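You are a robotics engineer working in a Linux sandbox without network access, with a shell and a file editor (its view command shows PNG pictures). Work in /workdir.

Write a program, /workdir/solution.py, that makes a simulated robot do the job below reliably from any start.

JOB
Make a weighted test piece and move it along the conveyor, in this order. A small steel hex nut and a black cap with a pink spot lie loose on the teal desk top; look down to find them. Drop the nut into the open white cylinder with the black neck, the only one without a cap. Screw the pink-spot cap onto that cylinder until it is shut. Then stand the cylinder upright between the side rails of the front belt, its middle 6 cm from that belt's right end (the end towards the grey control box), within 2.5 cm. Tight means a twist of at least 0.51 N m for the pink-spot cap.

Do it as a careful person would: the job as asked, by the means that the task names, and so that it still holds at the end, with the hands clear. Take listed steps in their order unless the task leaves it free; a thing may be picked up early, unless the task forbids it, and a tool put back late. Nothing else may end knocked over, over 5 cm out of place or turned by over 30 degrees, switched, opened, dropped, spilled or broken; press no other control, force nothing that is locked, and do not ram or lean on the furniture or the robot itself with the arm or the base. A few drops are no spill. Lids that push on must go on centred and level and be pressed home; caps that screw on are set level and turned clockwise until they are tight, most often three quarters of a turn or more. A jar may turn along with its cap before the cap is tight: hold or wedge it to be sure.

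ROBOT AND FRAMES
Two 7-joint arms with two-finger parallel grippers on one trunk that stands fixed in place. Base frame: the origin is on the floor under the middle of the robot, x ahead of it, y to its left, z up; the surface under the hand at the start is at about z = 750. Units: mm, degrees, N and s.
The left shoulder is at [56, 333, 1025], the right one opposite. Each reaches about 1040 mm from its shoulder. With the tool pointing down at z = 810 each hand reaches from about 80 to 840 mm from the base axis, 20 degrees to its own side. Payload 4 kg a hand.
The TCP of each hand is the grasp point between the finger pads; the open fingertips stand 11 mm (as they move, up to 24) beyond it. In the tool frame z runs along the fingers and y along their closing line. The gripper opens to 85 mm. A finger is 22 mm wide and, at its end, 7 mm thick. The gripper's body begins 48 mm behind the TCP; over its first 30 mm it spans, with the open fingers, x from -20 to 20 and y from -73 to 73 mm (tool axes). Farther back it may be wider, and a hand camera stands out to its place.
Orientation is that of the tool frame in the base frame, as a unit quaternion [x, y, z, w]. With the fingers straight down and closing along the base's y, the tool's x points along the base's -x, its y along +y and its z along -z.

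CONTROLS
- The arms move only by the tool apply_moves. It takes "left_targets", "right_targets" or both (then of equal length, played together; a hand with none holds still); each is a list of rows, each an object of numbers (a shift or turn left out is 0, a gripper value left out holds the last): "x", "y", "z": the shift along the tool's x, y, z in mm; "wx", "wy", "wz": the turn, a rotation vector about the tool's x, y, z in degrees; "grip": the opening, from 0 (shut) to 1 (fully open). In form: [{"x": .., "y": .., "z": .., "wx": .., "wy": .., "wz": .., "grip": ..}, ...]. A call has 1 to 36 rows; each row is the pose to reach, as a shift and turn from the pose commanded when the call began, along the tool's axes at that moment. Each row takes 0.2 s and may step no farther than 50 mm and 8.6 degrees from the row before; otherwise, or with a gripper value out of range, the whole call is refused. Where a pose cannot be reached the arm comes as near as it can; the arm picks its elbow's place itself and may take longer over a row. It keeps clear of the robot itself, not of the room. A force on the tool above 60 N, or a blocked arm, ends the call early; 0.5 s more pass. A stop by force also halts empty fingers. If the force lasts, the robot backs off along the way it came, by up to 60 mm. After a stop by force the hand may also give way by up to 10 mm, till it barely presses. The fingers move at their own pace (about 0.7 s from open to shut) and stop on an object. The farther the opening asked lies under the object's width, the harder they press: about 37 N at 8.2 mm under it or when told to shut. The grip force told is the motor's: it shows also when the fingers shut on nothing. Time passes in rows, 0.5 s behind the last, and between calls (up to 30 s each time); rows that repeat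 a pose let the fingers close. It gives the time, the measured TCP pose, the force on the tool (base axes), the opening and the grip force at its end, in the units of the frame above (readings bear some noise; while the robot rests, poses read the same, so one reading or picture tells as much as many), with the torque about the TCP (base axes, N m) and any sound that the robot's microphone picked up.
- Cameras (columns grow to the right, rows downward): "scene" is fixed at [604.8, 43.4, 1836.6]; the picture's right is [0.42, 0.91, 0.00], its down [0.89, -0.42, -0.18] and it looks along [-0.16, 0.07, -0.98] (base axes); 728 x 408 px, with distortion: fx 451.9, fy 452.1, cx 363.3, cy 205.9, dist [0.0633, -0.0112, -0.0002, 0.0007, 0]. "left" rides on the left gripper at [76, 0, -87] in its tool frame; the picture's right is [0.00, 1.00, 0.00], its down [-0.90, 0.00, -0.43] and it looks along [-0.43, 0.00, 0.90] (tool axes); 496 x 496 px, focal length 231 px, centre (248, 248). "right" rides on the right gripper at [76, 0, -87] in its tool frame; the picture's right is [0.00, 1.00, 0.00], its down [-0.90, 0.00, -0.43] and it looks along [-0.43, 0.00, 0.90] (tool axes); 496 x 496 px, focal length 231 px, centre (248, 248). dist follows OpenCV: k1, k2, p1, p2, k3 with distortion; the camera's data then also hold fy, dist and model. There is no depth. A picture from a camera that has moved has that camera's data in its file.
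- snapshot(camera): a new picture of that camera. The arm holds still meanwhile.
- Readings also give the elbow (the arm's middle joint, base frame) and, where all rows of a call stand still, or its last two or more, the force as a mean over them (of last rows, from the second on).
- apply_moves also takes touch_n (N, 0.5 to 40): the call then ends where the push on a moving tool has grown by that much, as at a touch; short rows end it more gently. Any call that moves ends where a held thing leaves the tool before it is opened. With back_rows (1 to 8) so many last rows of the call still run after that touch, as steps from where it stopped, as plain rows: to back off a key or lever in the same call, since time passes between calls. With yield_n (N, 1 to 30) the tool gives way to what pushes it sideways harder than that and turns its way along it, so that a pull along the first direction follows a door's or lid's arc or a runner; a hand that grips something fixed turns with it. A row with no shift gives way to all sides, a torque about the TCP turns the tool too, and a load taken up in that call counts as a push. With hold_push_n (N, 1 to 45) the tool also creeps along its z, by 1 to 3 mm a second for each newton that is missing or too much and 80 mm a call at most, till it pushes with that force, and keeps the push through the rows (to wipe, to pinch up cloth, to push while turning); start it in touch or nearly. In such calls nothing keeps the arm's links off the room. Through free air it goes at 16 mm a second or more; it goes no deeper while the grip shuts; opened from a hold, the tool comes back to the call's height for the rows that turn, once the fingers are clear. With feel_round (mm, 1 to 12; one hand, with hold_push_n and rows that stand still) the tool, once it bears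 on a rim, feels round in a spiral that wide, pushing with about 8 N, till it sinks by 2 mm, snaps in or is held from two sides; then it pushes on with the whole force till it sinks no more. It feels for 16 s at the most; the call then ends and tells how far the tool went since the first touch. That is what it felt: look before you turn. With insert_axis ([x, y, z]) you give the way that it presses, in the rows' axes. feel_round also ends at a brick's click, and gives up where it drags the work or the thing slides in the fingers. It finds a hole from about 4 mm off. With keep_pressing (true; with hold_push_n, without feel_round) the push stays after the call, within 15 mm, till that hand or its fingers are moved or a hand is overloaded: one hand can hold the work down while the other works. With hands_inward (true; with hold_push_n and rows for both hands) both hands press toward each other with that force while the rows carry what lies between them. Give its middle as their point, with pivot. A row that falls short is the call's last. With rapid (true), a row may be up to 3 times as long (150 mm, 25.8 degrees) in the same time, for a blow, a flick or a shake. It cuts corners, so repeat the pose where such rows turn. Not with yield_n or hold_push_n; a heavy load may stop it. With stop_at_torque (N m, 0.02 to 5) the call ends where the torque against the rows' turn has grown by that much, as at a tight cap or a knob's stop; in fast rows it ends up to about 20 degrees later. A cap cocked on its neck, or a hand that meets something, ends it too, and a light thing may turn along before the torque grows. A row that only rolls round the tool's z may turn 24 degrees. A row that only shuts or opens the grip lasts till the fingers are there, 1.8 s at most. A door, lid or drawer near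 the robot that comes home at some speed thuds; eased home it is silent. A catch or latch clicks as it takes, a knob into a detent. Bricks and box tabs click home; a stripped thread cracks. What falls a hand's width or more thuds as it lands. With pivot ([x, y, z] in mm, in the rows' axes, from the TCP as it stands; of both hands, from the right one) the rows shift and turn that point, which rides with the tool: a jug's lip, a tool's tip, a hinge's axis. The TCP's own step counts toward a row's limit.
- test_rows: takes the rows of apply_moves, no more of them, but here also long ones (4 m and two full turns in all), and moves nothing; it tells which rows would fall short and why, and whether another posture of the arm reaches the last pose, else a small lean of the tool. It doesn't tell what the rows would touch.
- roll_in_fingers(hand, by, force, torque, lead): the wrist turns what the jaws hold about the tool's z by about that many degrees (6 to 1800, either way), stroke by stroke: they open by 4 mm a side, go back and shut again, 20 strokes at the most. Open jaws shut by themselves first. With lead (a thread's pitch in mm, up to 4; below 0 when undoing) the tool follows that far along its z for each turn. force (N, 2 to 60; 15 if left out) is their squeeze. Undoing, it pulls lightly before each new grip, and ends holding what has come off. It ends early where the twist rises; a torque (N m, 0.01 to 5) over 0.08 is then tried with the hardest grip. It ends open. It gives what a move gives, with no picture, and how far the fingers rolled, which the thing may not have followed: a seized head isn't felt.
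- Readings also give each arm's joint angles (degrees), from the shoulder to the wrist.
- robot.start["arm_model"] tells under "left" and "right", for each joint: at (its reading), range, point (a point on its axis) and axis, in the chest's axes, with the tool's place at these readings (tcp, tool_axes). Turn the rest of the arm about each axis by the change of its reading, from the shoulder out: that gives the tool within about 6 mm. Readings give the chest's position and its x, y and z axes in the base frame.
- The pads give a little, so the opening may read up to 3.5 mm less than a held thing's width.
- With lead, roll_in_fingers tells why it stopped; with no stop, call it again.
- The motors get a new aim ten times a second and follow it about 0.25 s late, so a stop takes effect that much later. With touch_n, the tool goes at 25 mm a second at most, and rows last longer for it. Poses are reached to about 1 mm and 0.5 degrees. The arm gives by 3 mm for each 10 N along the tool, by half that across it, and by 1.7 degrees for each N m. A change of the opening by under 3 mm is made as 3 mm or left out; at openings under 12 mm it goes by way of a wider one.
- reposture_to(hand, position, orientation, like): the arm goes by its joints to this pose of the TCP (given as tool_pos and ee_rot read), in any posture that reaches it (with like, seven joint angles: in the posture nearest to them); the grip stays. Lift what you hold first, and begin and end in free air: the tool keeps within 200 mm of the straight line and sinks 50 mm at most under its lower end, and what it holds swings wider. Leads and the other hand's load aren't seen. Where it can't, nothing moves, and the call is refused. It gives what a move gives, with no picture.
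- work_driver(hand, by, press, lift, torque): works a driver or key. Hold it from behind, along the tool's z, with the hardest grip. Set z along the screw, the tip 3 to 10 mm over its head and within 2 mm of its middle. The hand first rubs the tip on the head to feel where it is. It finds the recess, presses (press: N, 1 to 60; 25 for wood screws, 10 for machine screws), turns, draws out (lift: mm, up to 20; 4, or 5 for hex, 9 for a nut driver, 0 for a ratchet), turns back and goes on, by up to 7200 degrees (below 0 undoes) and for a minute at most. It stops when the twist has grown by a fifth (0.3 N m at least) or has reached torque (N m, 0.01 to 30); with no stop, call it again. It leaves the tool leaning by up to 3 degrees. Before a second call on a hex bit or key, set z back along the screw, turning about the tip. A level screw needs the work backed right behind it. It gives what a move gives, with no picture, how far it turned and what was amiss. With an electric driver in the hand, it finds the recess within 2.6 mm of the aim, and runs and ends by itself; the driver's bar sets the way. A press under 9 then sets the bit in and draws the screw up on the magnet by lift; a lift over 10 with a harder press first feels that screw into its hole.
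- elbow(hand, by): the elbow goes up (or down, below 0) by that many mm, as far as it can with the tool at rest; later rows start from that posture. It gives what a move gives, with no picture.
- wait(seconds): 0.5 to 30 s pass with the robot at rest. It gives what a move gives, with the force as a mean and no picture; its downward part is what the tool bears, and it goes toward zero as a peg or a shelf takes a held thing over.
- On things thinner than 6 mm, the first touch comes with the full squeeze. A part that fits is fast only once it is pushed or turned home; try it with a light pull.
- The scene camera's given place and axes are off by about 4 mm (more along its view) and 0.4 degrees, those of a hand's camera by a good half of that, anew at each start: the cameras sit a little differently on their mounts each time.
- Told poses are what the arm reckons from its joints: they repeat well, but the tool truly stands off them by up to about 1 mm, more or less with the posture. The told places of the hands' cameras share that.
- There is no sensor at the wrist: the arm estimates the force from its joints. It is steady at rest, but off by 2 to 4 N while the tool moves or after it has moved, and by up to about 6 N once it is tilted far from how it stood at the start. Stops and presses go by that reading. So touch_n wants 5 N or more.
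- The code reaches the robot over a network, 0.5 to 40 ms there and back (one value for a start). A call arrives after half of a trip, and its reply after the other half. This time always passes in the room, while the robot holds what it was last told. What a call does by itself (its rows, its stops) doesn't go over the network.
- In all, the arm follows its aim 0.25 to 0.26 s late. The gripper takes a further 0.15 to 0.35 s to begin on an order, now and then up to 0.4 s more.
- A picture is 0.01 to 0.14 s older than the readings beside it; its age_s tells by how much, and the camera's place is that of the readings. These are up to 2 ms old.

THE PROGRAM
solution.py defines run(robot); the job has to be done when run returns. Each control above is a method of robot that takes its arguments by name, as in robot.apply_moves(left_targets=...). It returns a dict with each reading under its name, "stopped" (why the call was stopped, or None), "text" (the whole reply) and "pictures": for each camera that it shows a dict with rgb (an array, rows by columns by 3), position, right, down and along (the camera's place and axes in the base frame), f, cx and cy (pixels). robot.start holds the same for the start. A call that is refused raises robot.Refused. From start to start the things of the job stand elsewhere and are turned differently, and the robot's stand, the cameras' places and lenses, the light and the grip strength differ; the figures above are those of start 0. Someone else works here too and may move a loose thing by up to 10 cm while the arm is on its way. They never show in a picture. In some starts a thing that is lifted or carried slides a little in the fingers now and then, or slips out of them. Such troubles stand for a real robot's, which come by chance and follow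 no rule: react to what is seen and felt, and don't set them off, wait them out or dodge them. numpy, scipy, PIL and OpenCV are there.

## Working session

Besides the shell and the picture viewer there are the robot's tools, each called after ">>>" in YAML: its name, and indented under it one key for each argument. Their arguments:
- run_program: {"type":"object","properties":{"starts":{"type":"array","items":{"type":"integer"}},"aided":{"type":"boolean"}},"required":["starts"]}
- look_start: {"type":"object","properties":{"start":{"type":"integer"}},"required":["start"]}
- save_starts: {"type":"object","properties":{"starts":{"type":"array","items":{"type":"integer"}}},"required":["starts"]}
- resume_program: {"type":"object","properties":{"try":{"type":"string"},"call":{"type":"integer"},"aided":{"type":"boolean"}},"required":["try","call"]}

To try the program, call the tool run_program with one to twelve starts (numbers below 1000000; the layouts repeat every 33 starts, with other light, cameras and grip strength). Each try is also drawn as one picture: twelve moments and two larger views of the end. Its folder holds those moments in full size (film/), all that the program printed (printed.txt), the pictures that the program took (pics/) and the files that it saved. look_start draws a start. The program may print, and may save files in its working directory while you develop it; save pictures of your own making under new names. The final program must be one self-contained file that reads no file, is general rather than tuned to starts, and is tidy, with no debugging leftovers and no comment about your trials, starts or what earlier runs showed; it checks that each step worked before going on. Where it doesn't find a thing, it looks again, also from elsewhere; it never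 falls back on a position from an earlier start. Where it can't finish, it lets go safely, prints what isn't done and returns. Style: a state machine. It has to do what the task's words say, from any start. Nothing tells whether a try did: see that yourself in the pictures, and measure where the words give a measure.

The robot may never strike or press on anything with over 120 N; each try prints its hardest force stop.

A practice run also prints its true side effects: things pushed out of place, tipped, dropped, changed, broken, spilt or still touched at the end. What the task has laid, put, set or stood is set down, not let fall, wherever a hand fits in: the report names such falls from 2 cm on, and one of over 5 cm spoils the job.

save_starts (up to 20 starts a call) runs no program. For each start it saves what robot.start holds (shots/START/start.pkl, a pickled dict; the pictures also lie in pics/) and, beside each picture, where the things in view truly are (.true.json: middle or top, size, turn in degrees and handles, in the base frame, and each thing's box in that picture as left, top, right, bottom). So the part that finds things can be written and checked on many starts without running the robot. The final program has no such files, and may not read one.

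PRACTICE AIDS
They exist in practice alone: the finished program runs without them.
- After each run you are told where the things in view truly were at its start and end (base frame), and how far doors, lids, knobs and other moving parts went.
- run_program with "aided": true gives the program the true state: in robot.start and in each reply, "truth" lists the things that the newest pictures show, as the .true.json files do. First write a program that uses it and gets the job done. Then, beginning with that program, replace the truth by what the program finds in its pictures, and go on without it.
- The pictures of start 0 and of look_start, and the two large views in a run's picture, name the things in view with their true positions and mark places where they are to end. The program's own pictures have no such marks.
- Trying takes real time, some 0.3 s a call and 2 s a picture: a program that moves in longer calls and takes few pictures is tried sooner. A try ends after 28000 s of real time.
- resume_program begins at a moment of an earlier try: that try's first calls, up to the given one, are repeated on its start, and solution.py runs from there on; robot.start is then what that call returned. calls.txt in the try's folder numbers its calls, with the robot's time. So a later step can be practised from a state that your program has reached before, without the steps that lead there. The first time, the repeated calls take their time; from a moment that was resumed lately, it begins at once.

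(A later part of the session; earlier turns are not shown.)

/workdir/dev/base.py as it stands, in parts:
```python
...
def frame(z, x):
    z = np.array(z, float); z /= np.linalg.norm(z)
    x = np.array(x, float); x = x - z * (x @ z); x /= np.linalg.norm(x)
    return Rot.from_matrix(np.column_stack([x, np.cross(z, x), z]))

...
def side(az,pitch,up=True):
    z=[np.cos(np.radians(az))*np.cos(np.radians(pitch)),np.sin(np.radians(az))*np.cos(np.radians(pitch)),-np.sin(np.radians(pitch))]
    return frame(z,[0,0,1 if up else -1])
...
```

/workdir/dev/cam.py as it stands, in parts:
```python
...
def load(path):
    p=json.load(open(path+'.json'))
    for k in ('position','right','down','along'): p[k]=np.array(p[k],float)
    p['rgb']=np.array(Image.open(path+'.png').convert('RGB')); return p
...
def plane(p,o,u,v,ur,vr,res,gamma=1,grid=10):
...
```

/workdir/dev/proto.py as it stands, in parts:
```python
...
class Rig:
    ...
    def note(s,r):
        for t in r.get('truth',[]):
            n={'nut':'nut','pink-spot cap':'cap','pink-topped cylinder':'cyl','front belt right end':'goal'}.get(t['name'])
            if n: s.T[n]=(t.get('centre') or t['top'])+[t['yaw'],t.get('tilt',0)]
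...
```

View /tmp/m.png

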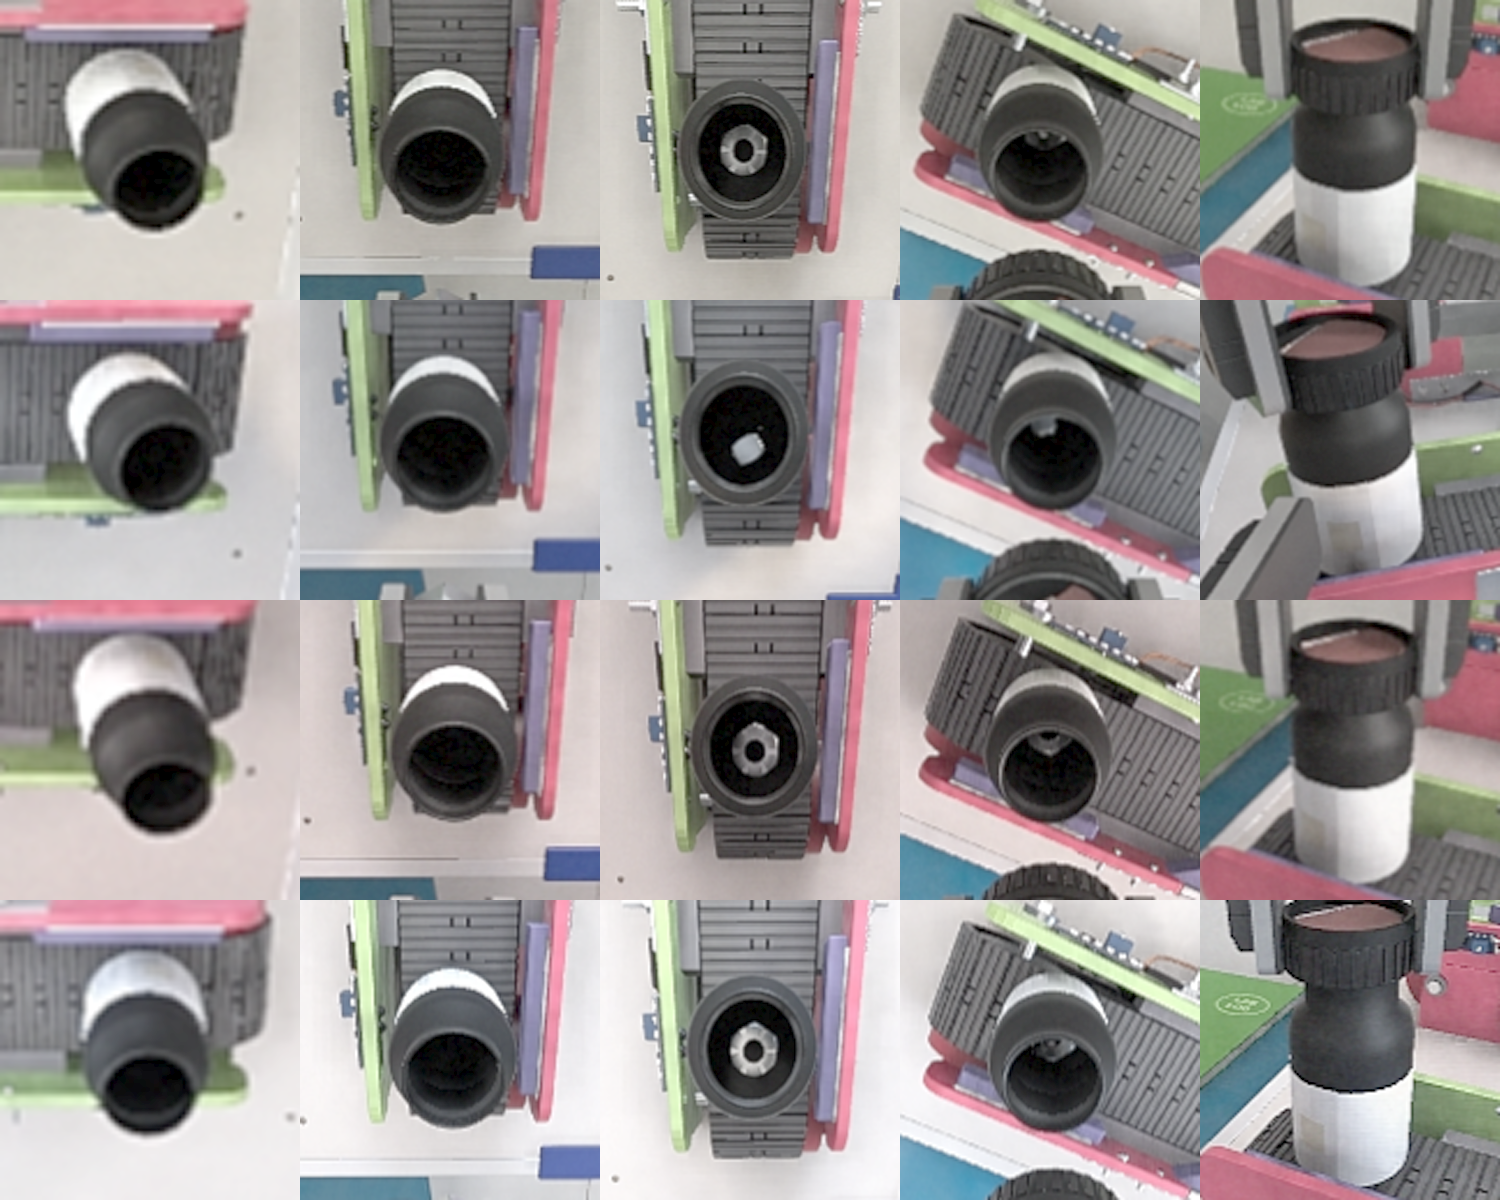

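```bash
cd /workdir && cat > /tmp/z.py <<'E'
import sys,glob; sys.path.insert(0,'dev')
from cam import *
def truth(s):
    T={}
    for f in glob.glob(f'shots/{s}/pics/*.true.json'):
        j=json.load(open(f)); j=j if isinstance(j,list) else j.get('things',j)
        for t in j: T[t['name']]=t.get('centre') or t['top']
    return T
p=load(glob.glob('runs/012_start1/d*placed_scene.png')[0][:-4]); c=np.array(p['T']['goal'][:2])
im=plane(p,[c[0],c[1],752],[0,1,0],[1,0,0],(-700,600),(-560,200),1,grid=100)
for s in range(33):
    T=truth(s)
    if 'nut' in T and 'pink-topped cylinder' in T:
        d=np.array(T['nut'][:2])-T['pink-topped cylinder'][:2]+[2,419]
        cv2.circle(im,(int(d[1]+700),int(d[0]+560)),9,(255,0,0),1); cv2.putText(im,str(s),(int(d[1]+710),int(d[0]+560)),0,.4,(255,255,255))
    else: print(s,T)
Image.fromarray(im).save('/tmp/m.png')
E
python3 /tmp/z.py
```

```text
(no output)
```

View /tmp/m.png

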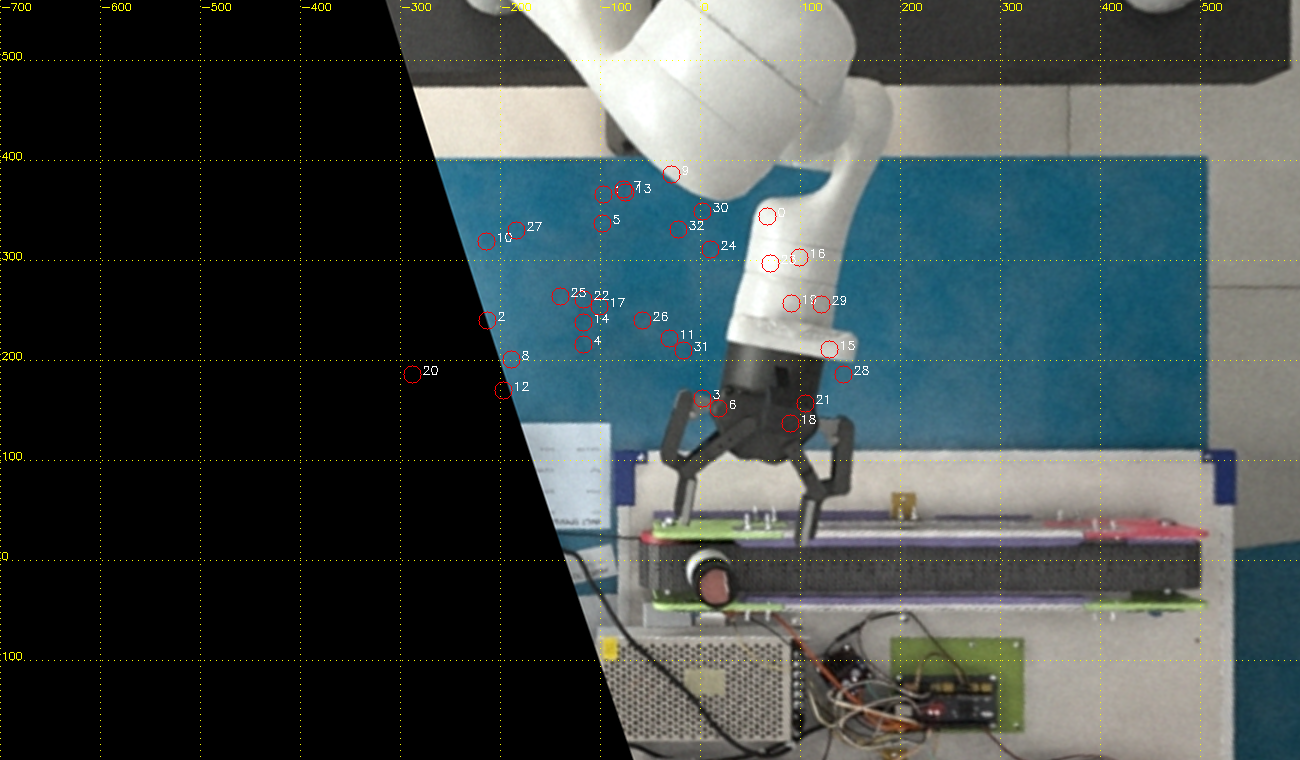

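```bash
cd /workdir && cat > dev/p0_head.py <<'E'
"""Make a weighted test piece: nut into the open cylinder, cap screwed on, cylinder stood at the belt's right end.

The left hand works from above with the nut and the cap. The right hand holds the cylinder from the side and
carries it along the belt. Lengths are in mm and angles in degrees, in the base frame.
"""
import math

import cv2
import numpy as np
from scipy import ndimage
from scipy.spatial.transform import Rotation

# Heights of the work place and sizes of the things.
DESK, BELT, RAIL_TOP = 750.0, 829.0, 846.0
BAND_TOP, NECK_TOP = BELT + 38, BELT + 70
BODY_RADIUS, MOUTH_RADIUS = 20.0, 12.5
CAP_RADIUS, CAP_HEIGHT = 18.5, 12.0
NUT_FLATS, NUT_HEIGHT = 16.0, 8.0
SHUT_TOP = NECK_TOP + 3
PLATE_OFFSET, PLATE_LENGTH, PLATE_INSET = 33.0, 123.0, 12.0
GOAL_FROM_END = 60.0


def at(xy, z):
    """Points with the given x and y at height z."""
    xy = np.asarray(xy, float)[..., :2]
    return np.concatenate([xy, np.broadcast_to(np.asarray(z, float)[..., None], xy.shape[:-1] + (1,))], -1)


def unit(degrees):
    return np.stack([np.cos(np.radians(degrees)), np.sin(np.radians(degrees))], -1)


def bearing(vector):
    return np.degrees(np.arctan2(vector[..., 1], vector[..., 0]))


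def apart(a, b):
    return float(np.linalg.norm(np.asarray(a)[:2] - np.asarray(b)[:2]))


def grid(centre, reach, step):
    """A lattice of places round centre; reach is one half-width or one for each axis."""
    counts = np.round(np.broadcast_to(reach, 2) / step)
    axes = [np.arange(-n, n + 1) * step for n in counts]
    return np.asarray(centre, float)[:2] + np.stack(np.meshgrid(*axes, indexing="ij"), -1)


def ring(places, radius, z, angles):
    """For each place, points at these angles on a circle round it."""
    return at(places[..., None, :] + np.asarray(radius)[..., None] * unit(angles), z)
E
cat > dev/p1_vision.py <<'E'


# ---------------------------------------------------------------- seeing

ALL_ROUND = np.arange(0.0, 360.0, 10.0)
LIGHT, PINK, GREEN, TEAL = (1 / 3, 1 / 3, 1 / 3), (1, -0.5, -0.5), (-0.5, 1, -0.5), (-1, 0.5, 0.5)


class View:
    """A picture that is read at places of the room. Colours are logarithms, so contrasts don't depend on the light."""

    def __init__(self, picture, eye_shift=0.0):
        self.picture = picture
        self.eye = np.asarray(picture["position"], float) + eye_shift
        self.axes = np.array([picture[key] for key in ("right", "down", "along")], float)
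        self.logs = np.log(np.asarray(picture["rgb"], np.float32) + 25)

    def colour(self, points):
        """The colours at these points; NaN outside the picture."""
        camera = self.picture
        x, y, depth = np.moveaxis((points - self.eye) @ self.axes.T, -1, 0)
        depth = np.maximum(depth, np.hypot(x, y) / 1.6)
        x, y = x / depth, y / depth
        k1, k2, p1, p2, k3 = camera.get("dist", np.zeros(5))
        r2 = x * x + y * y
        scale = 1 + r2 * (k1 + r2 * (k2 + r2 * k3))
        x, y = x * scale + 2 * p1 * x * y + p2 * (r2 + 2 * x * x), y * scale + 2 * p2 * x * y + p1 * (r2 + 2 * y * y)
        pixels = np.stack([camera["cx"] + camera["f"] * x, camera["cy"] + camera.get("fy", camera["f"]) * y], -1) - 0.5
        count = pixels.size // 2
        table = np.resize(pixels.astype(np.float32), (count // 1024 + 1, 1024, 2))
        colours = cv2.remap(self.logs, table, None, cv2.INTER_LINEAR, borderValue=(np.nan,) * 3)
        return colours.reshape(-1, 3)[:count].reshape(points.shape)

    def read(self, quality, points):
        return self.colour(points) @ np.array(quality, np.float32)

    def contrast(self, quality, more, less, full=1.0):
        """Mean lead in that quality of the first points over the second, -1 to 1; no pair counts for more than full."""
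        return np.tanh(np.nan_to_num(self.read(quality, more) - self.read(quality, less)) / full).mean(-1)

    def facing(self, places, angles):
        """Angles round each place, counted from its side that faces the camera."""
        return bearing(self.eye[:2] - places)[..., None] + angles

    def outline(self, places, radius, angles, normals, bottom, height):
        """The outline of an upright prism: its foot on the near side and its top on the far side."""
        edge = ring(places, radius, bottom, angles)
        near = ((self.eye[:2] - edge[..., :2]) * unit(normals)).sum(-1) > 0
        return at(edge, np.where(near, bottom, bottom + height))


def unlike(a, b):
    """How far two colours differ; a mere shadow counts little."""
    step = np.nan_to_num(a - b)
    return np.linalg.norm(step - 0.75 * step.mean(-1, keepdims=True), axis=-1)


def refine(score, place, reach):
    """The best-scoring place within reach, and its score."""
    for span, step in ((reach, 1.0), (1.0, 0.2)):
        places = grid(place, span, step).reshape(-1, 2)
        scores = score(places)
        place = places[scores.argmax()]
    return place, float(scores.max())


def peaks(places, scores, least):
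    """The few best separate places of a lattice."""
    scores = np.nan_to_num(scores, nan=-1.0)
    tops = (scores == ndimage.maximum_filter(scores, 15)) & (scores > least)
    return list(places[tops][np.argsort(-scores[tops])][:4])


def nut_likeness(view, places):
    """A spot of the nut's size that differs from an even ground all round."""
    angles, z = np.arange(0.0, 360.0, 45.0), DESK + NUT_HEIGHT / 2
    spot = view.colour(ring(places, 6.0, z, angles)).mean(-2)
    around = view.colour(ring(places, 15.0, z, angles))
    ground = np.median(around, -2)
    uneven = np.sort(unlike(around, ground[..., None, :]), -1)[..., -3:].mean(-1)
    return np.where(ground.max(-1) > math.log(80), unlike(spot, ground) - uneven, 0.0)


def cap_likeness(view, places):
    """A pink spot in a dark ring."""
    angles, z = np.arange(0.0, 360.0, 45.0), DESK + CAP_HEIGHT
    spot, rim, around = (view.colour(ring(places, radius, z, angles)) for radius in (5.0, 16.5, 30.0))
    pink = np.median(spot @ PINK, -1) - np.maximum(np.median(rim @ PINK, -1), np.median(around @ PINK, -1))
    dark = np.sort(np.minimum(around.max(-1), spot.max(-1)) - rim.max(-1), -1)[..., 1]
    return np.minimum(2 * pink, dark)


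def fit_nut(view, place, reach=5):
    """Place, direction of a flat, and score of the hexagon with a hole that fits best."""
    ground = np.median(view.colour(ring(place, 17.0, DESK, ALL_ROUND)), 0)
    flats, along = np.repeat(np.arange(0.0, 360.0, 60.0), 5), np.tile([-26.0, -14.0, 0.0, 14.0, 26.0], 6)

    def fit(turn):
        def score(places):
            inner, outer = (unlike(view.colour(view.outline(
                places, (NUT_FLATS / 2 + margin) / np.cos(np.radians(along)), turn + flats + along, turn + flats,
                DESK, NUT_HEIGHT)), ground) for margin in (-1.0, 1.0))
            return ((inner - outer) / (inner + outer + 0.2)).mean(-1)
        return *refine(score, place, reach), turn

    place, score, turn = max(map(fit, np.arange(0.0, 60.0, 5.0)), key=lambda found: found[1])
    top = DESK + NUT_HEIGHT
    hole = refine(lambda places: view.contrast(LIGHT, ring(places, 5.8, top, ALL_ROUND),
                                               ring(places, 2.6, top, ALL_ROUND)), place, 1)
    return place, turn, score, hole


def fit_cap(view, place, reach=5, bottom=DESK):
    """Place and score of the dark outline of the cap that fits best."""
    def score(places):
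        outer, inner = (view.outline(places, CAP_RADIUS + margin, ALL_ROUND, ALL_ROUND, bottom, CAP_HEIGHT)
                        for margin in (1.0, -1.0))
        return view.contrast(LIGHT, outer, inner)
    return refine(score, place, reach)


def cylinder_likeness(view, places):
    """A white band under a black top, standing on the dark belt."""
    front = view.facing(places, np.arange(-60.0, 61.0, 20.0))
    band = ring(places, BODY_RADIUS, BAND_TOP - 12, front)
    return np.minimum(view.contrast(LIGHT, band, ring(places, BODY_RADIUS - 2, BAND_TOP + 8, front)),
                      view.contrast(LIGHT, band, ring(places, 8, NECK_TOP, front + 180)))


def band_edge(view, places):
    front = view.facing(places, np.arange(-60.0, 61.0, 5.0))
    return view.contrast(LIGHT, ring(places, BODY_RADIUS + 0.7, BAND_TOP - 0.7, front),
                         ring(places, BODY_RADIUS - 0.7, BAND_TOP + 0.7, front))


def mouth_edge(view, places):
    return view.contrast(LIGHT, ring(places, MOUTH_RADIUS + 0.7, NECK_TOP, ALL_ROUND),
                         ring(places, MOUTH_RADIUS - 0.7, NECK_TOP, ALL_ROUND), 0.5)
E
cat > dev/vt.py <<'E'
import sys,glob,json,time; sys.path.insert(0,'/workdir/dev')
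from cam import load,project,plane,Image
exec(open('/workdir/dev/p0_head.py').read()); exec(open('/workdir/dev/p1_vision.py').read())
np.set_printoptions(precision=2,suppress=True,linewidth=200)
def truth(s):
    T={}
    for f in glob.glob(f'/workdir/shots/{s}/pics/*.true.json'):
        j=json.load(open(f)); j=j if isinstance(j,list) else j.get('things',j)
        for t in j:
            n={'nut':'nut','pink-spot cap':'cap','pink-topped cylinder':'cyl','front belt right end':'goal'}.get(t['name'])
            if n: T[n]=(t.get('centre') or t['top'])+[t['yaw']]
    return T
def pics(pat): 
    for f in sorted(glob.glob(pat+'.png')): yield f[:-4],load(f[:-4])
E
cat > /tmp/t.py <<'E'
exec(open('/workdir/dev/vt.py').read())
for f,p in list(pics('runs/012*/d*_nut_left'))+list(pics('runs/012*/d*_nutnear_left')):
    v=View(p); T=p['T']['nut']; t0=time.time(); pl=grid(p['tcp'],110,2); s=nut_likeness(v,pl); c=peaks(pl,s,0.05); t1=time.time()
    o=[]
    for x in c[:2]:
        q,turn,sc,h=fit_nut(v,x); o.append(f"{float(nut_likeness(v,x)):.2f} {q-T[:2]} dyaw {(turn-T[3]-90+30)%60-30:.0f} sc {sc:.2f} hole {h[0]-q} {h[1]:.2f}")
    print(f[9:],' | '.join(o),f'{t1-t0:.2f} {time.time()-t1:.2f}')
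for f,p in list(pics('runs/012*/d*_cap_left'))+list(pics('runs/012*/d*_capnear_left')):
    v=View(p); T=p['T']['cap']; pl=grid(p['tcp'],110,2); s=cap_likeness(v,pl); c=peaks(pl,s,0.05)
    o=[]
    for x in c[:2]:
        q,sc=fit_cap(v,x); o.append(f"{float(cap_likeness(v,x)):.2f} {q-T[:2]} sc {sc:.2f}")
    print(f[9:],' | '.join(o))
for f,p in list(pics('runs/012*/d*_cyl*_left'))+list(pics('runs/012*/d*_inside_left')):
    v=View(p); T=np.array(p['T']['cyl'][:2]); a=refine(lambda x:band_edge(v,x),T,8); b=refine(lambda x:mouth_edge(v,x),T,8)
    print(f[9:],a[0]-T,round(a[1],2),b[0]-T,round(b[1],2))
E
python3 /tmp/t.py
```

```text
start1/d03_nut_left 0.56 [2.5 0.9] dyaw -2 sc 0.40 hole [ 0.8 -1.2] 0.88 | 0.19 [83.3 43.3] dyaw -12 sc 0.27 hole [-2.   0.4] 0.26 0.03 0.06
start1/d04_nut_left 0.60 [-0.5  2.2] dyaw 3 sc 0.44 hole [1.  0.8] 0.91 | 0.14 [  4.5 -84.8] dyaw 13 sc 0.23 hole [-1.8  0.6] 0.18 0.03 0.05
start15/d03_nut_left 0.47 [-4.6  1.7] dyaw 7 sc 0.33 hole [1.4 0.4] 0.84 | 0.11 [192.2 208.5] dyaw 27 sc 0.12 hole [2.  0.6] 0.43 0.03 0.06
start3/d03_nut_left 0.77 [ 0.8 -4.3] dyaw -23 sc 0.37 hole [ 0.  -0.6] 0.79 | 0.18 [107.2 -79.9] dyaw 12 sc 0.25 hole [-1.4 -1.2] 0.00 0.03 0.06
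start3/d04_nut_left 0.76 [ 2.7 -0.4] dyaw -3 sc 0.43 hole [1.2 1.2] 0.94 | 0.16 [108.3 -82.8] dyaw 12 sc 0.26 hole [0. 1.] 0.00 0.03 0.05
start5/d03_nut_left 0.62 [-1.4 -0.5] dyaw 1 sc 0.44 hole [ 0.2 -1. ] 0.79 | 0.15 [78.8 42.9] dyaw 21 sc 0.28 hole [-1.6  0.8] 0.24 0.03 0.05
start5/d04_nut_left 0.52 [-0.9 -0.2] dyaw 1 sc 0.37 hole [0.8 0.8] 0.91 | 0.16 [-91.1   4.4] dyaw 6 sc 0.27 hole [ 0.2 -1.2] 0.16 0.03 0.06
start7/d03_nut_left 0.60 [-1.1  2.4] dyaw 1 sc 0.43 hole [ 0.  -1.4] 0.88 | 0.17 [-85.1  48.6] dyaw 11 sc 0.26 hole [2. 2.] 0.22 0.03 0.05
start7/d04_nut_left 0.55 [-1.8 -3.8] dyaw -4 sc 0.43 hole [0.8 1.6] 0.91 | 0.10 [30.  23.2] dyaw 1 sc 0.15 hole [1.8 1.4] 0.03 0.03 0.05
start7/d06_nut_left 0.77 [-0.4  2.6] dyaw 2 sc 0.45 hole [ 0.6 -1.8] 0.91 | 0.16 [  2. -71.] dyaw -3 sc 0.16 hole [ 2. -1.] 0.02 0.03 0.05
start7/d07_nut_left 0.74 [-1.2 -4. ] dyaw -3 sc 0.42 hole [0.8 1.8] 0.91 | 0.09 [26.4 24. ] dyaw -18 sc 0.14 hole [-1.2 -2. ] 0.02 0.03 0.06
start9/d03_nut_left 0.51 [-2.3  1.5] dyaw 0 sc 0.41 hole [-0.4 -1. ] 0.88 | 0.16 [-123.5   67.3] dyaw -20 sc 0.18 hole [2. 2.] 0.16 0.03 0.06
start9/d04_nut_left 0.54 [ 0.4 -0.3] dyaw 0 sc 0.38 hole [ 0. -1.] 0.87 | 0.13 [57.2 58.5] dyaw -25 sc 0.23 hole [-2.   1.6] 0.24 0.03 0.05
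start9/d05_nut_left 0.70 [0.5 0.7] dyaw 5 sc 0.41 hole [-0.6 -1. ] 0.84 | 0.14 [81.9 44.3] dyaw 5 sc 0.27 hole [-0.8  1.4] 0.24 0.03 0.06
start9/d06_nut_left 0.43 [1.1 0. ] dyaw 5 sc 0.35 hole [1.2 2. ] 0.86 | 0.12 [ 80.1 -50.8] dyaw -5 sc 0.23 hole [-1.4 -0.8] 0.19 0.03 0.06
start1/d05_nutnear_left 0.57 [-0.3  2.3] dyaw 3 sc 0.39 hole [1.2 0.4] 0.91 | 0.16 [-34.5  22.9] dyaw -22 sc 0.07 hole [-2.  2.] 0.17 0.03 0.06
start3/d05_nutnear_left 0.69 [2.6 0. ] dyaw -3 sc 0.44 hole [1.8 0.4] 0.93 | 0.12 [-20.6  20.2] dyaw -3 sc 0.22 hole [ 0.2 -2. ] 0.11 0.03 0.06
start5/d05_nutnear_left 0.51 [-0.6  0.1] dyaw 1 sc 0.32 hole [0.4 1.4] 0.93 | 0.14 [41.6 31.3] dyaw 21 sc 0.15 hole [2. 2.] -0.04 0.03 0.05
start7/d05_nutnear_left 0.15 [-45.5  81.5] dyaw -13 sc 0.22 hole [-2.  2.] 0.22 | 0.13 [-53.9 162.3] dyaw -23 sc 0.23 hole [-2.  -0.6] -0.06 0.03 0.05
start7/d08_nutnear_left 0.70 [-1.7 -4.3] dyaw -3 sc 0.34 hole [1. 2.] 0.90 | 0.14 [-54.3 106.3] dyaw -28 sc 0.20 hole [-2.   0.2] -0.01 0.03 0.06
start9/d07_nutnear_left 0.43 [ 1.  -1.3] dyaw 0 sc 0.25 hole [1.4 2. ] 0.81 | 0.12 [-100.   -97.3] dyaw 25 sc 0.10 hole [ 1.8 -0.6] -0.03 0.03 0.06
start1/d09_cap_left 0.76 [2.8 0.3] sc 0.46
start1/d10_cap_left 0.64 [-0.3  3.6] sc 0.47
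start3/d09_cap_left 0.76 [ 1.6 -4.2] sc 0.36
start3/d10_cap_left 0.57 [4.6 0.4] sc 0.44
start5/d09_cap_left 0.83 [-1.1 -0.9] sc 0.41
start5/d10_cap_left 0.60 [-0.3  0.1] sc 0.48
start7/d12_cap_left 0.74 [-0.5  1.6] sc 0.46
start7/d13_cap_left 0.61 [-1.6 -1.8] sc 0.48
start1/d11_capnear_left 0.61 [0.  3.8] sc 0.47
start3/d11_capnear_left 0.59 [4.1 1.2] sc 0.47
start5/d11_capnear_left 0.52 [-0.1  0.6] sc 0.49
start7/d14_capnear_left 0.56 [-1.7 -1.9] sc 0.48
start1/d07_cylnut_left [2.4 1.4] 0.78 [2.4 0.4] 0.66
start1/d13_cylcap_left [-1.4  2.2] 0.7 [-0.8  2.2] 0.76
start3/d07_cylnut_left [ 1.6 -2.6] 0.77 [ 1.6 -3.4] 0.68
start3/d13_cylcap_left [3.8 0.2] 0.64 [4.  0.4] 0.81
start5/d07_cylnut_left [-1.8  0.4] 0.79 [-1.8 -0.8] 0.67
start5/d13_cylcap_left [-1.  -0.4] 0.68 [-0.4  0. ] 0.87
start7/d10_cylnut_left [-1.2  1.4] 0.81 [0.8 1.4] 0.47
start7/d16_cylcap_left [-2.  -2.4] 0.73 [-2.4 -2.6] 0.54
start1/d08_inside_left [-3.8  2.4] 0.37 [2.  0.2] 0.56
start3/d08_inside_left [ 1.8 -3. ] 0.43 [ 2.2 -4.2] 0.72
start5/d08_inside_left [4.2 1. ] 0.35 [-1.  -0.6] 0.64
start7/d11_inside_left [-5.8  4. ] 0.43 [-0.8  0.8] 0.64
```

```bash
cd /workdir && cat > /tmp/t.py <<'E'
exec(open('/workdir/dev/vt.py').read())
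for f,p in list(pics('runs/012*/d*_cyl*_left'))+list(pics('runs/012*/d*_inside_left')):
    v=View(p); T=np.array(p['T']['cyl'][:2]); o=[]
    for MOUTH_RADIUS in (11.5,12,12.5,13,13.5):
        b=refine(lambda x:mouth_edge(v,x),T,8); o.append(f'{b[0]-T} {b[1]:.2f}')
    print(f[9:],*o)
for f,p in list(pics('runs/012*/d*_capnear_left')):
    v=View(p); T=np.array(p['T']['cap'][:2]); o=[]
    for CAP_RADIUS in (17.5,18,18.5,19,19.5):
        b=fit_cap(v,T); o.append(f'{b[0]-T} {b[1]:.2f}')
    print(f[9:],*o)
ims=[]
for f,p in list(pics('runs/012*[1357]/d*_nutnear_left'))[:3]+list(pics('runs/012*[135]/d*_nutgrip_left'))+list(pics('runs/012*[135]/d*_cylnut_left')):
    T=p['T']['nut']; ims.append(plane(p,[T[0],T[1],T[2]+4],[0,1,0],[1,0,0],(-25,25),(-25,25),.25,gamma=.7,grid=0))
for f,p in list(pics('runs/012*[135]/d*_capnear_left'))[:3]+list(pics('runs/012*[135]/d*_capgrip_left'))+list(pics('runs/012*[135]/d*_cylcap_left')):
    T=p['T']['cap']; ims.append(plane(p,[T[0],T[1],T[2]+6],[0,1,0],[1,0,0],(-25,25),(-25,25),.25,gamma=.6,grid=0))
Image.fromarray(np.vstack([np.hstack(ims[:9]),np.hstack(ims[9:])])).save('/tmp/m.png')
E
python3 /tmp/t.py
```

```text
start1/d07_cylnut_left [ 2.2 -2. ] 0.62 [3.6 1.8] 0.44 [2.4 0.4] 0.66 [2.4 0.6] 0.82 [2.2 0.8] 0.81
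start1/d13_cylcap_left [2.4 3.6] 0.51 [-1.8  1.2] 0.52 [-0.8  2.2] 0.76 [-1.   2.2] 0.80 [-1.2  2.6] 0.60
start3/d07_cylnut_left [ 1.8 -5.6] 0.67 [ 3.2 -1.8] 0.46 [ 1.6 -3.4] 0.68 [ 1.6 -3.4] 0.79 [ 1.8 -3. ] 0.81
start3/d13_cylcap_left [7.  1.8] 0.52 [4.  0.2] 0.48 [4.  0.4] 0.81 [4.  0.2] 0.84 [3.8 0.2] 0.59
start5/d07_cylnut_left [-1.6 -3. ] 0.69 [-3.2  0.2] 0.42 [-1.8 -0.8] 0.67 [-1.4 -0.6] 0.74 [-1.2 -0.2] 0.79
start5/d13_cylcap_left [1.8 1. ] 0.46 [-1.8 -0.2] 0.47 [-0.4  0. ] 0.87 [-0.4 -0.4] 0.91 [-0.8 -0.2] 0.62
start7/d10_cylnut_left [-1.2 -1.6] 0.77 [-1.  -1.4] 0.50 [0.8 1.4] 0.47 [-1.6  1.2] 0.70 [-1.4  1.6] 0.83
start7/d16_cylcap_left [ 1. -1.] 0.64 [-3.6 -3.6] 0.46 [-2.4 -2.6] 0.54 [-2.  -2.6] 0.76 [-1.6 -2.6] 0.75
start1/d08_inside_left [1.8 1.6] 0.93 [2.  1.6] 0.83 [2.  0.2] 0.56 [0.  1.2] 0.37 [4. 3.] 0.49
start3/d08_inside_left [ 1.8 -3. ] 0.94 [ 1.8 -2.8] 0.90 [ 2.2 -4.2] 0.72 [ 1.8 -4. ] 0.54 [ 4.4 -3.6] 0.46
start5/d08_inside_left [-1.6  1. ] 0.91 [-1.6  0.8] 0.87 [-1.  -0.6] 0.64 [-1.2 -0.2] 0.46 [-3.  3.] 0.40
start7/d11_inside_left [-0.8  0.8] 0.95 [-0.8  0.8] 0.96 [-0.8  0.8] 0.64 [ 0.  -0.2] 0.52 [-3.4  1.8] 0.37
start1/d11_capnear_left [0.6 2.8] 0.37 [0.8 3.4] 0.46 [0.  3.8] 0.47 [-0.4  3.4] 0.47 [-0.4  3. ] 0.42
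start3/d11_capnear_left [ 3.6 -0.2] 0.35 [4.4 0.6] 0.43 [4.  1.2] 0.47 [3.8 1. ] 0.47 [3.6 0.6] 0.42
start5/d11_capnear_left [-0.2 -1. ] 0.37 [ 0.4 -0.2] 0.48 [0.  0.6] 0.49 [-0.4  0.2] 0.49 [-0.8  0. ] 0.46
start7/d14_capnear_left [-3. -3.] 0.37 [-2.2 -3.8] 0.38 [-1.8 -1.8] 0.47 [-1.8 -1.6] 0.52 [-2.6 -1.6] 0.49
```

View /tmp/m.png

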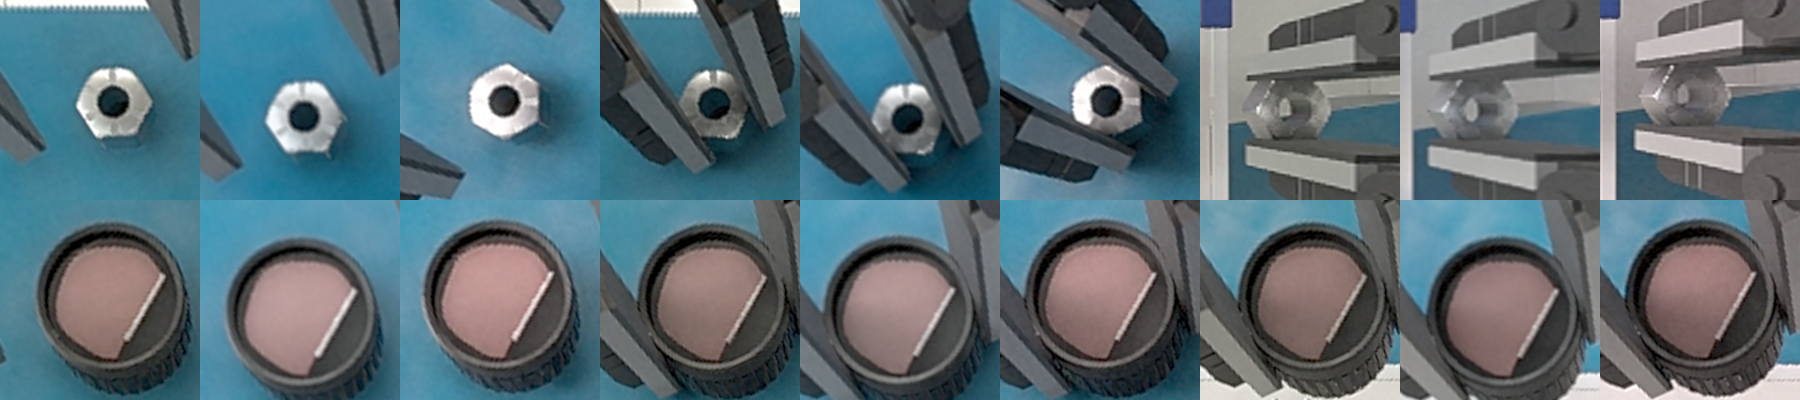

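```bash
cd /workdir && cat > /tmp/t.py <<'E'
exec(open('/workdir/dev/vt.py').read())
ims=[];gs=[]
for f,p in list(pics('runs/012*/d01_survey_right'))[:4]:
    T=p['T']['goal']; ims.append(plane(p,[T[0],T[1],846],[0,1,0],[1,0,0],(-90,130),(-70,70),.5,gamma=.8,grid=20))
    v=View(p); X,Y=np.meshgrid(np.arange(-70,70,.5),np.arange(-90,130,.5),indexing='ij'); g=v.read(GREEN,at(np.stack([X+T[0],Y+T[1]],-1),846))
    gs.append(np.repeat(np.clip(128+g*300,0,255).astype(np.uint8)[...,None],3,-1)); print(f,p['position'],T)
Image.fromarray(np.vstack([np.hstack(ims),np.hstack(gs)])).save('/tmp/m.png')
E
python3 /tmp/t.py
```

```text
runs/012_start1/d01_survey_right [ 504.7 -170.4 1146. ] [648.0, -130.0, 829.0, -90.0, 0]
runs/012_start15/d01_survey_right [ 504.9 -170.9 1146.1] [648.0, -80.0, 829.0, -90.0, 0]
runs/012_start3/d01_survey_right [ 504.3 -168.8 1146.8] [598.0, -130.0, 829.0, -90.0, 0]
runs/012_start5/d01_survey_right [ 504.6 -170.9 1145.7] [698.0, -130.0, 829.0, -90.0, 0]
```

View /tmp/m.png

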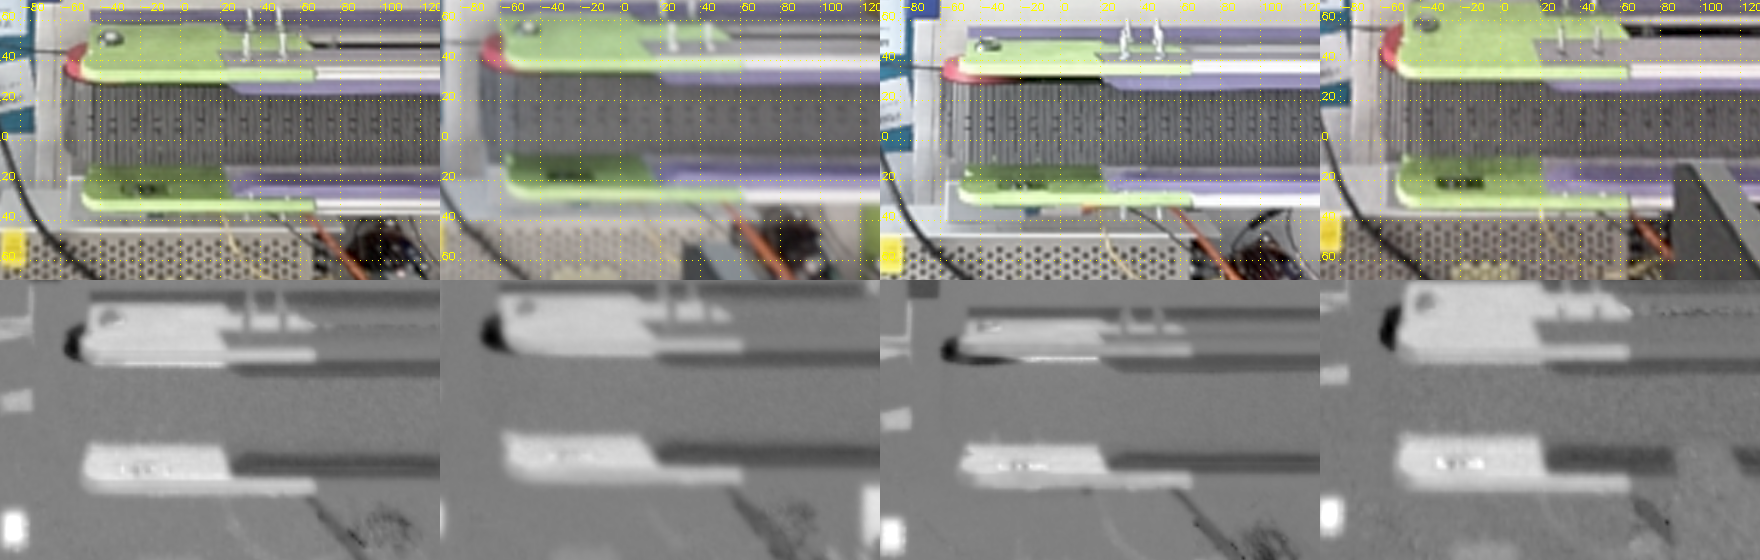

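```bash
cd /workdir && python3 - <<'E'
s=open('dev/p0_head.py').read()
s=s.replace("BODY_RADIUS, MOUTH_RADIUS = 20.0, 12.5","BODY_RADIUS, MOUTH_RADIUS = 20.0, 13.1")
s=s.replace("PLATE_OFFSET, PLATE_LENGTH, PLATE_INSET = 33.0, 123.0, 12.0\n","PLATE_SIDE, PLATE_FROM, PLATE_TO = 33.0, 13.0, 126.0  # the green side plates, from the middle of the belt's right end\n")
open('dev/p0_head.py','w').write(s)
s=open('dev/p1_vision.py').read()
s=s[:s.index('def refine(')]+'''def refine(score, place, reach=5):
    """The best-scoring place within reach, and its score."""
    for span, step in ((reach, 0.8), (0.8, 0.2)):
        places = grid(place, span, step).reshape(-1, 2)
        scores = score(places)
        place = places[scores.argmax()]
    return place, float(scores.max())


def peaks(places, scores, least):
    """The few best separate places of a lattice."""
    scores = np.nan_to_num(scores, nan=-1.0)
    tops = (scores == ndimage.maximum_filter(scores, 15)) & (scores > least)
    return list(places[tops][np.argsort(-scores[tops])][:4])


def nut_likeness(view, places):
    """A grey spot of the nut's size on an even ground."""
    z = DESK + NUT_HEIGHT
    spot = view.colour(ring(places, 6.0, z, EIGHT_WAYS)).mean(-2)
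    around = view.colour(ring(places, 15.0, z, EIGHT_WAYS))
    ground = np.median(around, -2)
    uneven = np.sort(unlike(around, ground[..., None, :]), -1)[..., -4:-1].mean(-1)
    plausible = (ground.max(-1) > math.log(80)) & (spot @ TEAL < ground @ TEAL) & (spot @ PINK < 0.15)
    return np.where(plausible, unlike(spot, ground) - 1.5 * uneven, 0.0)


def fit_nut(view, place):
    """Place of the nut and the hand's yaws that take it by its flats; None if it isn't there."""
    top = DESK + NUT_HEIGHT
    middle, score = refine(lambda places: view.contrast(
        LIGHT, ring(places, 5.6, top, ALL_ROUND), ring(places, 2.8, top, ALL_ROUND)), place)
    ground = np.median(view.colour(ring(place, 17.0, top, ALL_ROUND)), 0)
    if score > 0.55:
        corners = unlike(view.colour(ring(middle, 0.53 * NUT_FLATS, top, ALL_ROUND)), ground)
        return middle, bearing(corners @ unit(6 * ALL_ROUND)) / 6 + np.arange(0.0, 420.0, 60.0)
    if nut_likeness(view, place) > 0.3:
        return place, ALL_ROUND  # no hole shows: it stands on edge
    return None


def cap_likeness(view, places):
    """A pink spot in a dark ring."""
    z = DESK + CAP_HEIGHT
    spot, rim, around = (view.colour(ring(places, radius, z, EIGHT_WAYS)) for radius in (5.0, 16.5, 30.0))
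    pink = np.median(spot @ PINK, -1) - np.maximum(np.median(rim @ PINK, -1), np.median(around @ PINK, -1))
    dark = np.sort(np.minimum(around.max(-1), spot.max(-1)) - rim.max(-1), -1)[..., 1]
    return np.minimum(2 * pink, dark)


def fit_cap(view, place):
    """Place of the cap and the hand's yaws that can take it; None if it isn't there."""
    def dark_outline(places):
        near_side = (view.eye[:2] - place) @ unit(ALL_ROUND).T > CAP_RADIUS
        z = np.where(near_side, DESK, DESK + CAP_HEIGHT)
        return view.contrast(LIGHT, *(ring(places, CAP_RADIUS + margin, z, ALL_ROUND) for margin in (1.2, -1.0)))

    middle, score = refine(dark_outline, place)
    return (middle, ALL_ROUND) if score > 0.22 else None


def cylinder_likeness(view, places):
    """A white band under a black shoulder and neck, standing on the belt."""
    front = view.facing(places, np.arange(-60.0, 61.0, 30.0))
    band = ring(places, BODY_RADIUS, BAND_TOP - 9, front)
    return np.minimum(view.contrast(LIGHT, band, ring(places, BODY_RADIUS - 2, BAND_TOP + 6, front)),
                      view.contrast(LIGHT, band, ring(places, MOUTH_RADIUS, NECK_TOP - 8, front)))


def band_edges(view, places):
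    """How well the upper edge and the two sides of the white band fit."""
    front = view.facing(places, np.arange(-70.0, 71.0, 5.0))
    sides, z = view.facing(places, np.repeat([-84.0, 84.0], 6)), np.tile(np.linspace(BELT + 12, BAND_TOP - 4, 6), 2)
    return (view.contrast(LIGHT, *(ring(places, BODY_RADIUS + d, BAND_TOP - d, front) for d in (0.7, -0.7))),
            view.contrast(LIGHT, *(ring(places, BODY_RADIUS + d, z, sides) for d in (-1.0, 1.0))))


def open_cylinder_edges(view, places):
    """The fit of band and mouth, for a view from above."""
    mouth = view.contrast(LIGHT, *(ring(places, MOUTH_RADIUS + d, NECK_TOP, ALL_ROUND) for d in (0.8, -0.8)), 0.5)
    return (band_edges(view, places)[0] + mouth) / 2


def side_edges(view, places):
    """The fit of the band, for a view from the side."""
    upper, sides = band_edges(view, places)
    return 0.7 * upper + 0.3 * sides


def find_cylinder(view, places, edges, least):
    """Where among these places the cylinder stands upright, or None."""
    fits = [refine(lambda near: edges(view, near), place, 6)
            for place in peaks(places, cylinder_likeness(view, places), 0.3)]
    place, score = max(fits, key=lambda fit: fit[1], default=(None, 0.0))
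    return place if score > least else None


def plate_likeness(view, ends, heading):
    """Green plates on both sides of a belt, as only the front belt has them, at its right end."""
    def points(along, across):
        along, across = np.broadcast_arrays(np.asarray(along, float), across)
        return at(ends[..., None, :] + along[:, None] * unit(heading) + across[:, None] * unit(heading - 90), RAIL_TOP)

    whole, tail = np.linspace(PLATE_FROM + 8, PLATE_TO - 8, 4), PLATE_TO - np.array([6, 6, 28, 28])
    scores = []
    for side in (-PLATE_SIDE, PLATE_SIDE):
        pairs = ((points(whole, side), points(whole, 0.0)),
                 (points(tail, side), points(tail, side + np.array([-5, 5, -5, 5]))),
                 (points([PLATE_FROM + 5, PLATE_TO - 2], side), points([PLATE_FROM - 7, PLATE_TO + 2], side)))
        scores.append(sum(view.contrast(GREEN, *pair, 0.4) for pair in pairs) / len(pairs))
    return np.mean(scores, 0) - np.ptp(scores, 0) / 3


def find_belt_end(view, near, reach):
    """The middle of the front belt's right end and the heading of the belt from there, or None."""
    ends = grid(near, reach, 2.5).reshape(-1, 2)
    green = [view.read(GREEN, at(ends + (side, PLATE_FROM + 8), RAIL_TOP)) for side in (-PLATE_SIDE, 0, PLATE_SIDE)]
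    ends = ends[np.minimum(green[0], green[2]) > green[1] + 0.05]
    if not len(ends):
        return None
    headings = np.arange(70.0, 110.1, 1.0)
    scores = np.array([plate_likeness(view, ends, heading) for heading in headings])
    row, column = np.unravel_index(scores.argmax(), scores.shape)
    end, score = refine(lambda places: plate_likeness(view, places, headings[row]), ends[column], 3)
    return (end, headings[row], score) if score > 0.0 else None
'''
s=s.replace("ALL_ROUND = np.arange(0.0, 360.0, 10.0)","ALL_ROUND, EIGHT_WAYS = np.arange(0.0, 360.0, 7.5), np.arange(0.0, 360.0, 45.0)")
a=s.index("\n    def outline"); b=s.index("\n\ndef unlike")
s=s[:a]+s[b:]
open('dev/p1_vision.py','w').write(s)
E
cat > /tmp/t.py <<'E'
exec(open('/workdir/dev/vt.py').read())
for f,p in list(pics('runs/012*/d*_nut_left'))+list(pics('runs/012*/d*_nutnear_left')):
    v=View(p); T=p['T']['nut']; pl=grid(p['tcp'],110,2); s=nut_likeness(v,pl); c=peaks(pl,s,0.1)
    o=[]
    for x in c[:2]:
        r=fit_nut(v,x); o.append(f"{float(nut_likeness(v,x)):.2f} "+(f"{r[0]-T[:2]} dyaw {(r[1][0]-T[3]+30)%60-30:.0f}" if r else 'no'))
    print(f[14:],' | '.join(o),end=' ;; ')
print()
for s in range(33):
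    T=truth(s); o=[]
    for f,p in pics(f'shots/{s}/pics/000_*'):
        if f.endswith('left'): continue
        v=View(p); gx=T['cyl'][0]-2; gy=T['cyl'][1]-419
        pl=grid([(gx-112+170)/2,-100],[(gx-112-170)/2,520],2); w=f[-5:]
        for n,fn in (('nut',nut_likeness),('cap',cap_likeness)):
            sc=np.nan_to_num(fn(v,pl),nan=-1); near=np.linalg.norm(pl-T[n][:2],axis=-1)<25
            w+=f' {n} {sc[near].max():5.2f}/{sc[~near].max():4.2f}'
        r=find_belt_end(v,[650,-150],300)
        w+=f' belt {r[0][0]-gx:4.0f} {r[0][1]-gy+60:4.0f} {r[1]:3.0f} {r[2]:.2f}' if r else ' '*24
        o.append(w)
    print(f'{s:2d}',' | '.join(o))
E
time python3 /tmp/t.py
```

```text
1/d03_nut_left 0.56 [ 3.1 -0.1] dyaw 0 | 0.29 no ;; 1/d04_nut_left 0.58 [0.3 3.2] dyaw 0 | 0.21 no ;; 15/d03_nut_left 0.43 [-3.2  2.1] dyaw -2 | 0.14 [196.4 210.1] dyaw 17 ;; 3/d03_nut_left 0.76 [ 1.  -4.7] dyaw -0 | 0.12 no ;; 3/d04_nut_left 0.73 [3.9 0.8] dyaw -1 ;; 5/d03_nut_left 0.60 [-1.2 -1.1] dyaw -3 | 0.22 no ;; 5/d04_nut_left 0.54 [-0.1  0.6] dyaw 0 ;; 7/d03_nut_left 0.59 [-0.9  1.4] dyaw 2 | 0.20 no ;; 7/d04_nut_left 0.55 [-0.6 -2.8] dyaw 0 ;; 7/d06_nut_left 0.78 [-0.   1.2] dyaw -1 | 0.15 no ;; 7/d07_nut_left 0.70 [-0.4 -2.6] dyaw -1 ;; 9/d03_nut_left 0.48 [-2.3  0.7] dyaw -0 | 0.19 no ;; 9/d04_nut_left 0.49 [ 0.8 -0.9] dyaw 1 | 0.16 no ;; 9/d05_nut_left 0.69 [ 0.3 -0.7] dyaw 1 | 0.21 no ;; 9/d06_nut_left 0.40 [0.9 2. ] dyaw 3 | 0.15 no ;; 1/d05_nutnear_left 0.57 [0.7 2.9] dyaw 1 | 0.18 no ;; 3/d05_nutnear_left 0.67 [4.2 0.8] dyaw -1 | 0.14 no ;; 5/d05_nutnear_left 0.54 [0.  1.3] dyaw 0 | 0.19 no ;; 7/d05_nutnear_left 0.16 no | 0.15 no ;; 7/d08_nutnear_left 0.65 [-0.5 -2.5] dyaw -0 | 0.17 no ;; 9/d07_nutnear_left 0.40 [1.6 2.3] dyaw 3 | 0.12 no ;; 
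 0 right nut  0.60/0.05 cap  0.68/0.01 belt  -10    1  86 0.37 | scene nut  0.50/0.15 cap  0.60/0.07 belt   10   -2  91 0.28
 1 right nut  0.39/0.10 cap  0.62/0.03 belt  -13    2  84 0.38 | scene nut  0.53/0.18 cap  0.71/0.04 belt  -11   -1  88 0.42
 2 right nut  0.26/0.05 cap  0.65/0.00 belt  -12    1  85 0.40 | scene nut  0.42/0.17 cap  0.66/0.06 belt   -8    2  89 0.38
 3 right nut  0.62/0.05 cap  0.61/0.03 belt  -19   -0  83 0.35 | scene nut  0.70/0.15 cap  0.60/0.07 belt    2    1  92 0.50
 4 right nut  0.49/0.12 cap  0.64/0.02 belt  -18   -2  83 0.36 | scene nut  0.54/0.11 cap  0.65/0.05 belt    2    0  88 0.32
 5 right nut  0.50/0.10 cap  0.49/0.03 belt  -14   -2  85 0.34 | scene nut  0.54/0.08 cap  0.57/0.01 belt    2   -2  91 0.40
 6 right nut  0.63/0.07 cap  0.75/0.02 belt  -10   -2  86 0.40 | scene nut  0.55/0.12 cap  0.62/0.03 belt   -1   14  90 0.46
 7 right nut  0.56/0.07 cap  0.80/0.01 belt   -8    3  87 0.39 | scene nut  0.47/0.09 cap  0.65/0.01 belt   11   -2  92 0.38
 8 right nut  0.60/0.11 cap  0.74/0.03 belt  -13    1  86 0.44 | scene nut  0.01/0.14 cap  0.60/0.03 belt   -6    2  89 0.40
 9 right nut  0.21/0.07 cap  0.50/0.01 belt  -19    1  83 0.33 | scene nut  0.25/0.08 cap  0.61/0.05 belt   -9    2  88 0.38Traceback (most recent call last):
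  File "/tmp/t.py", line 16, in <module>
    sc=np.nan_to_num(fn(v,pl),nan=-1); near=np.linalg.norm(pl-T[n][:2],axis=-1)<25
                                                              ~^^^
KeyError: 'cap'

real	0m25.113s
user	0m24.278s
sys	0m1.347s
```

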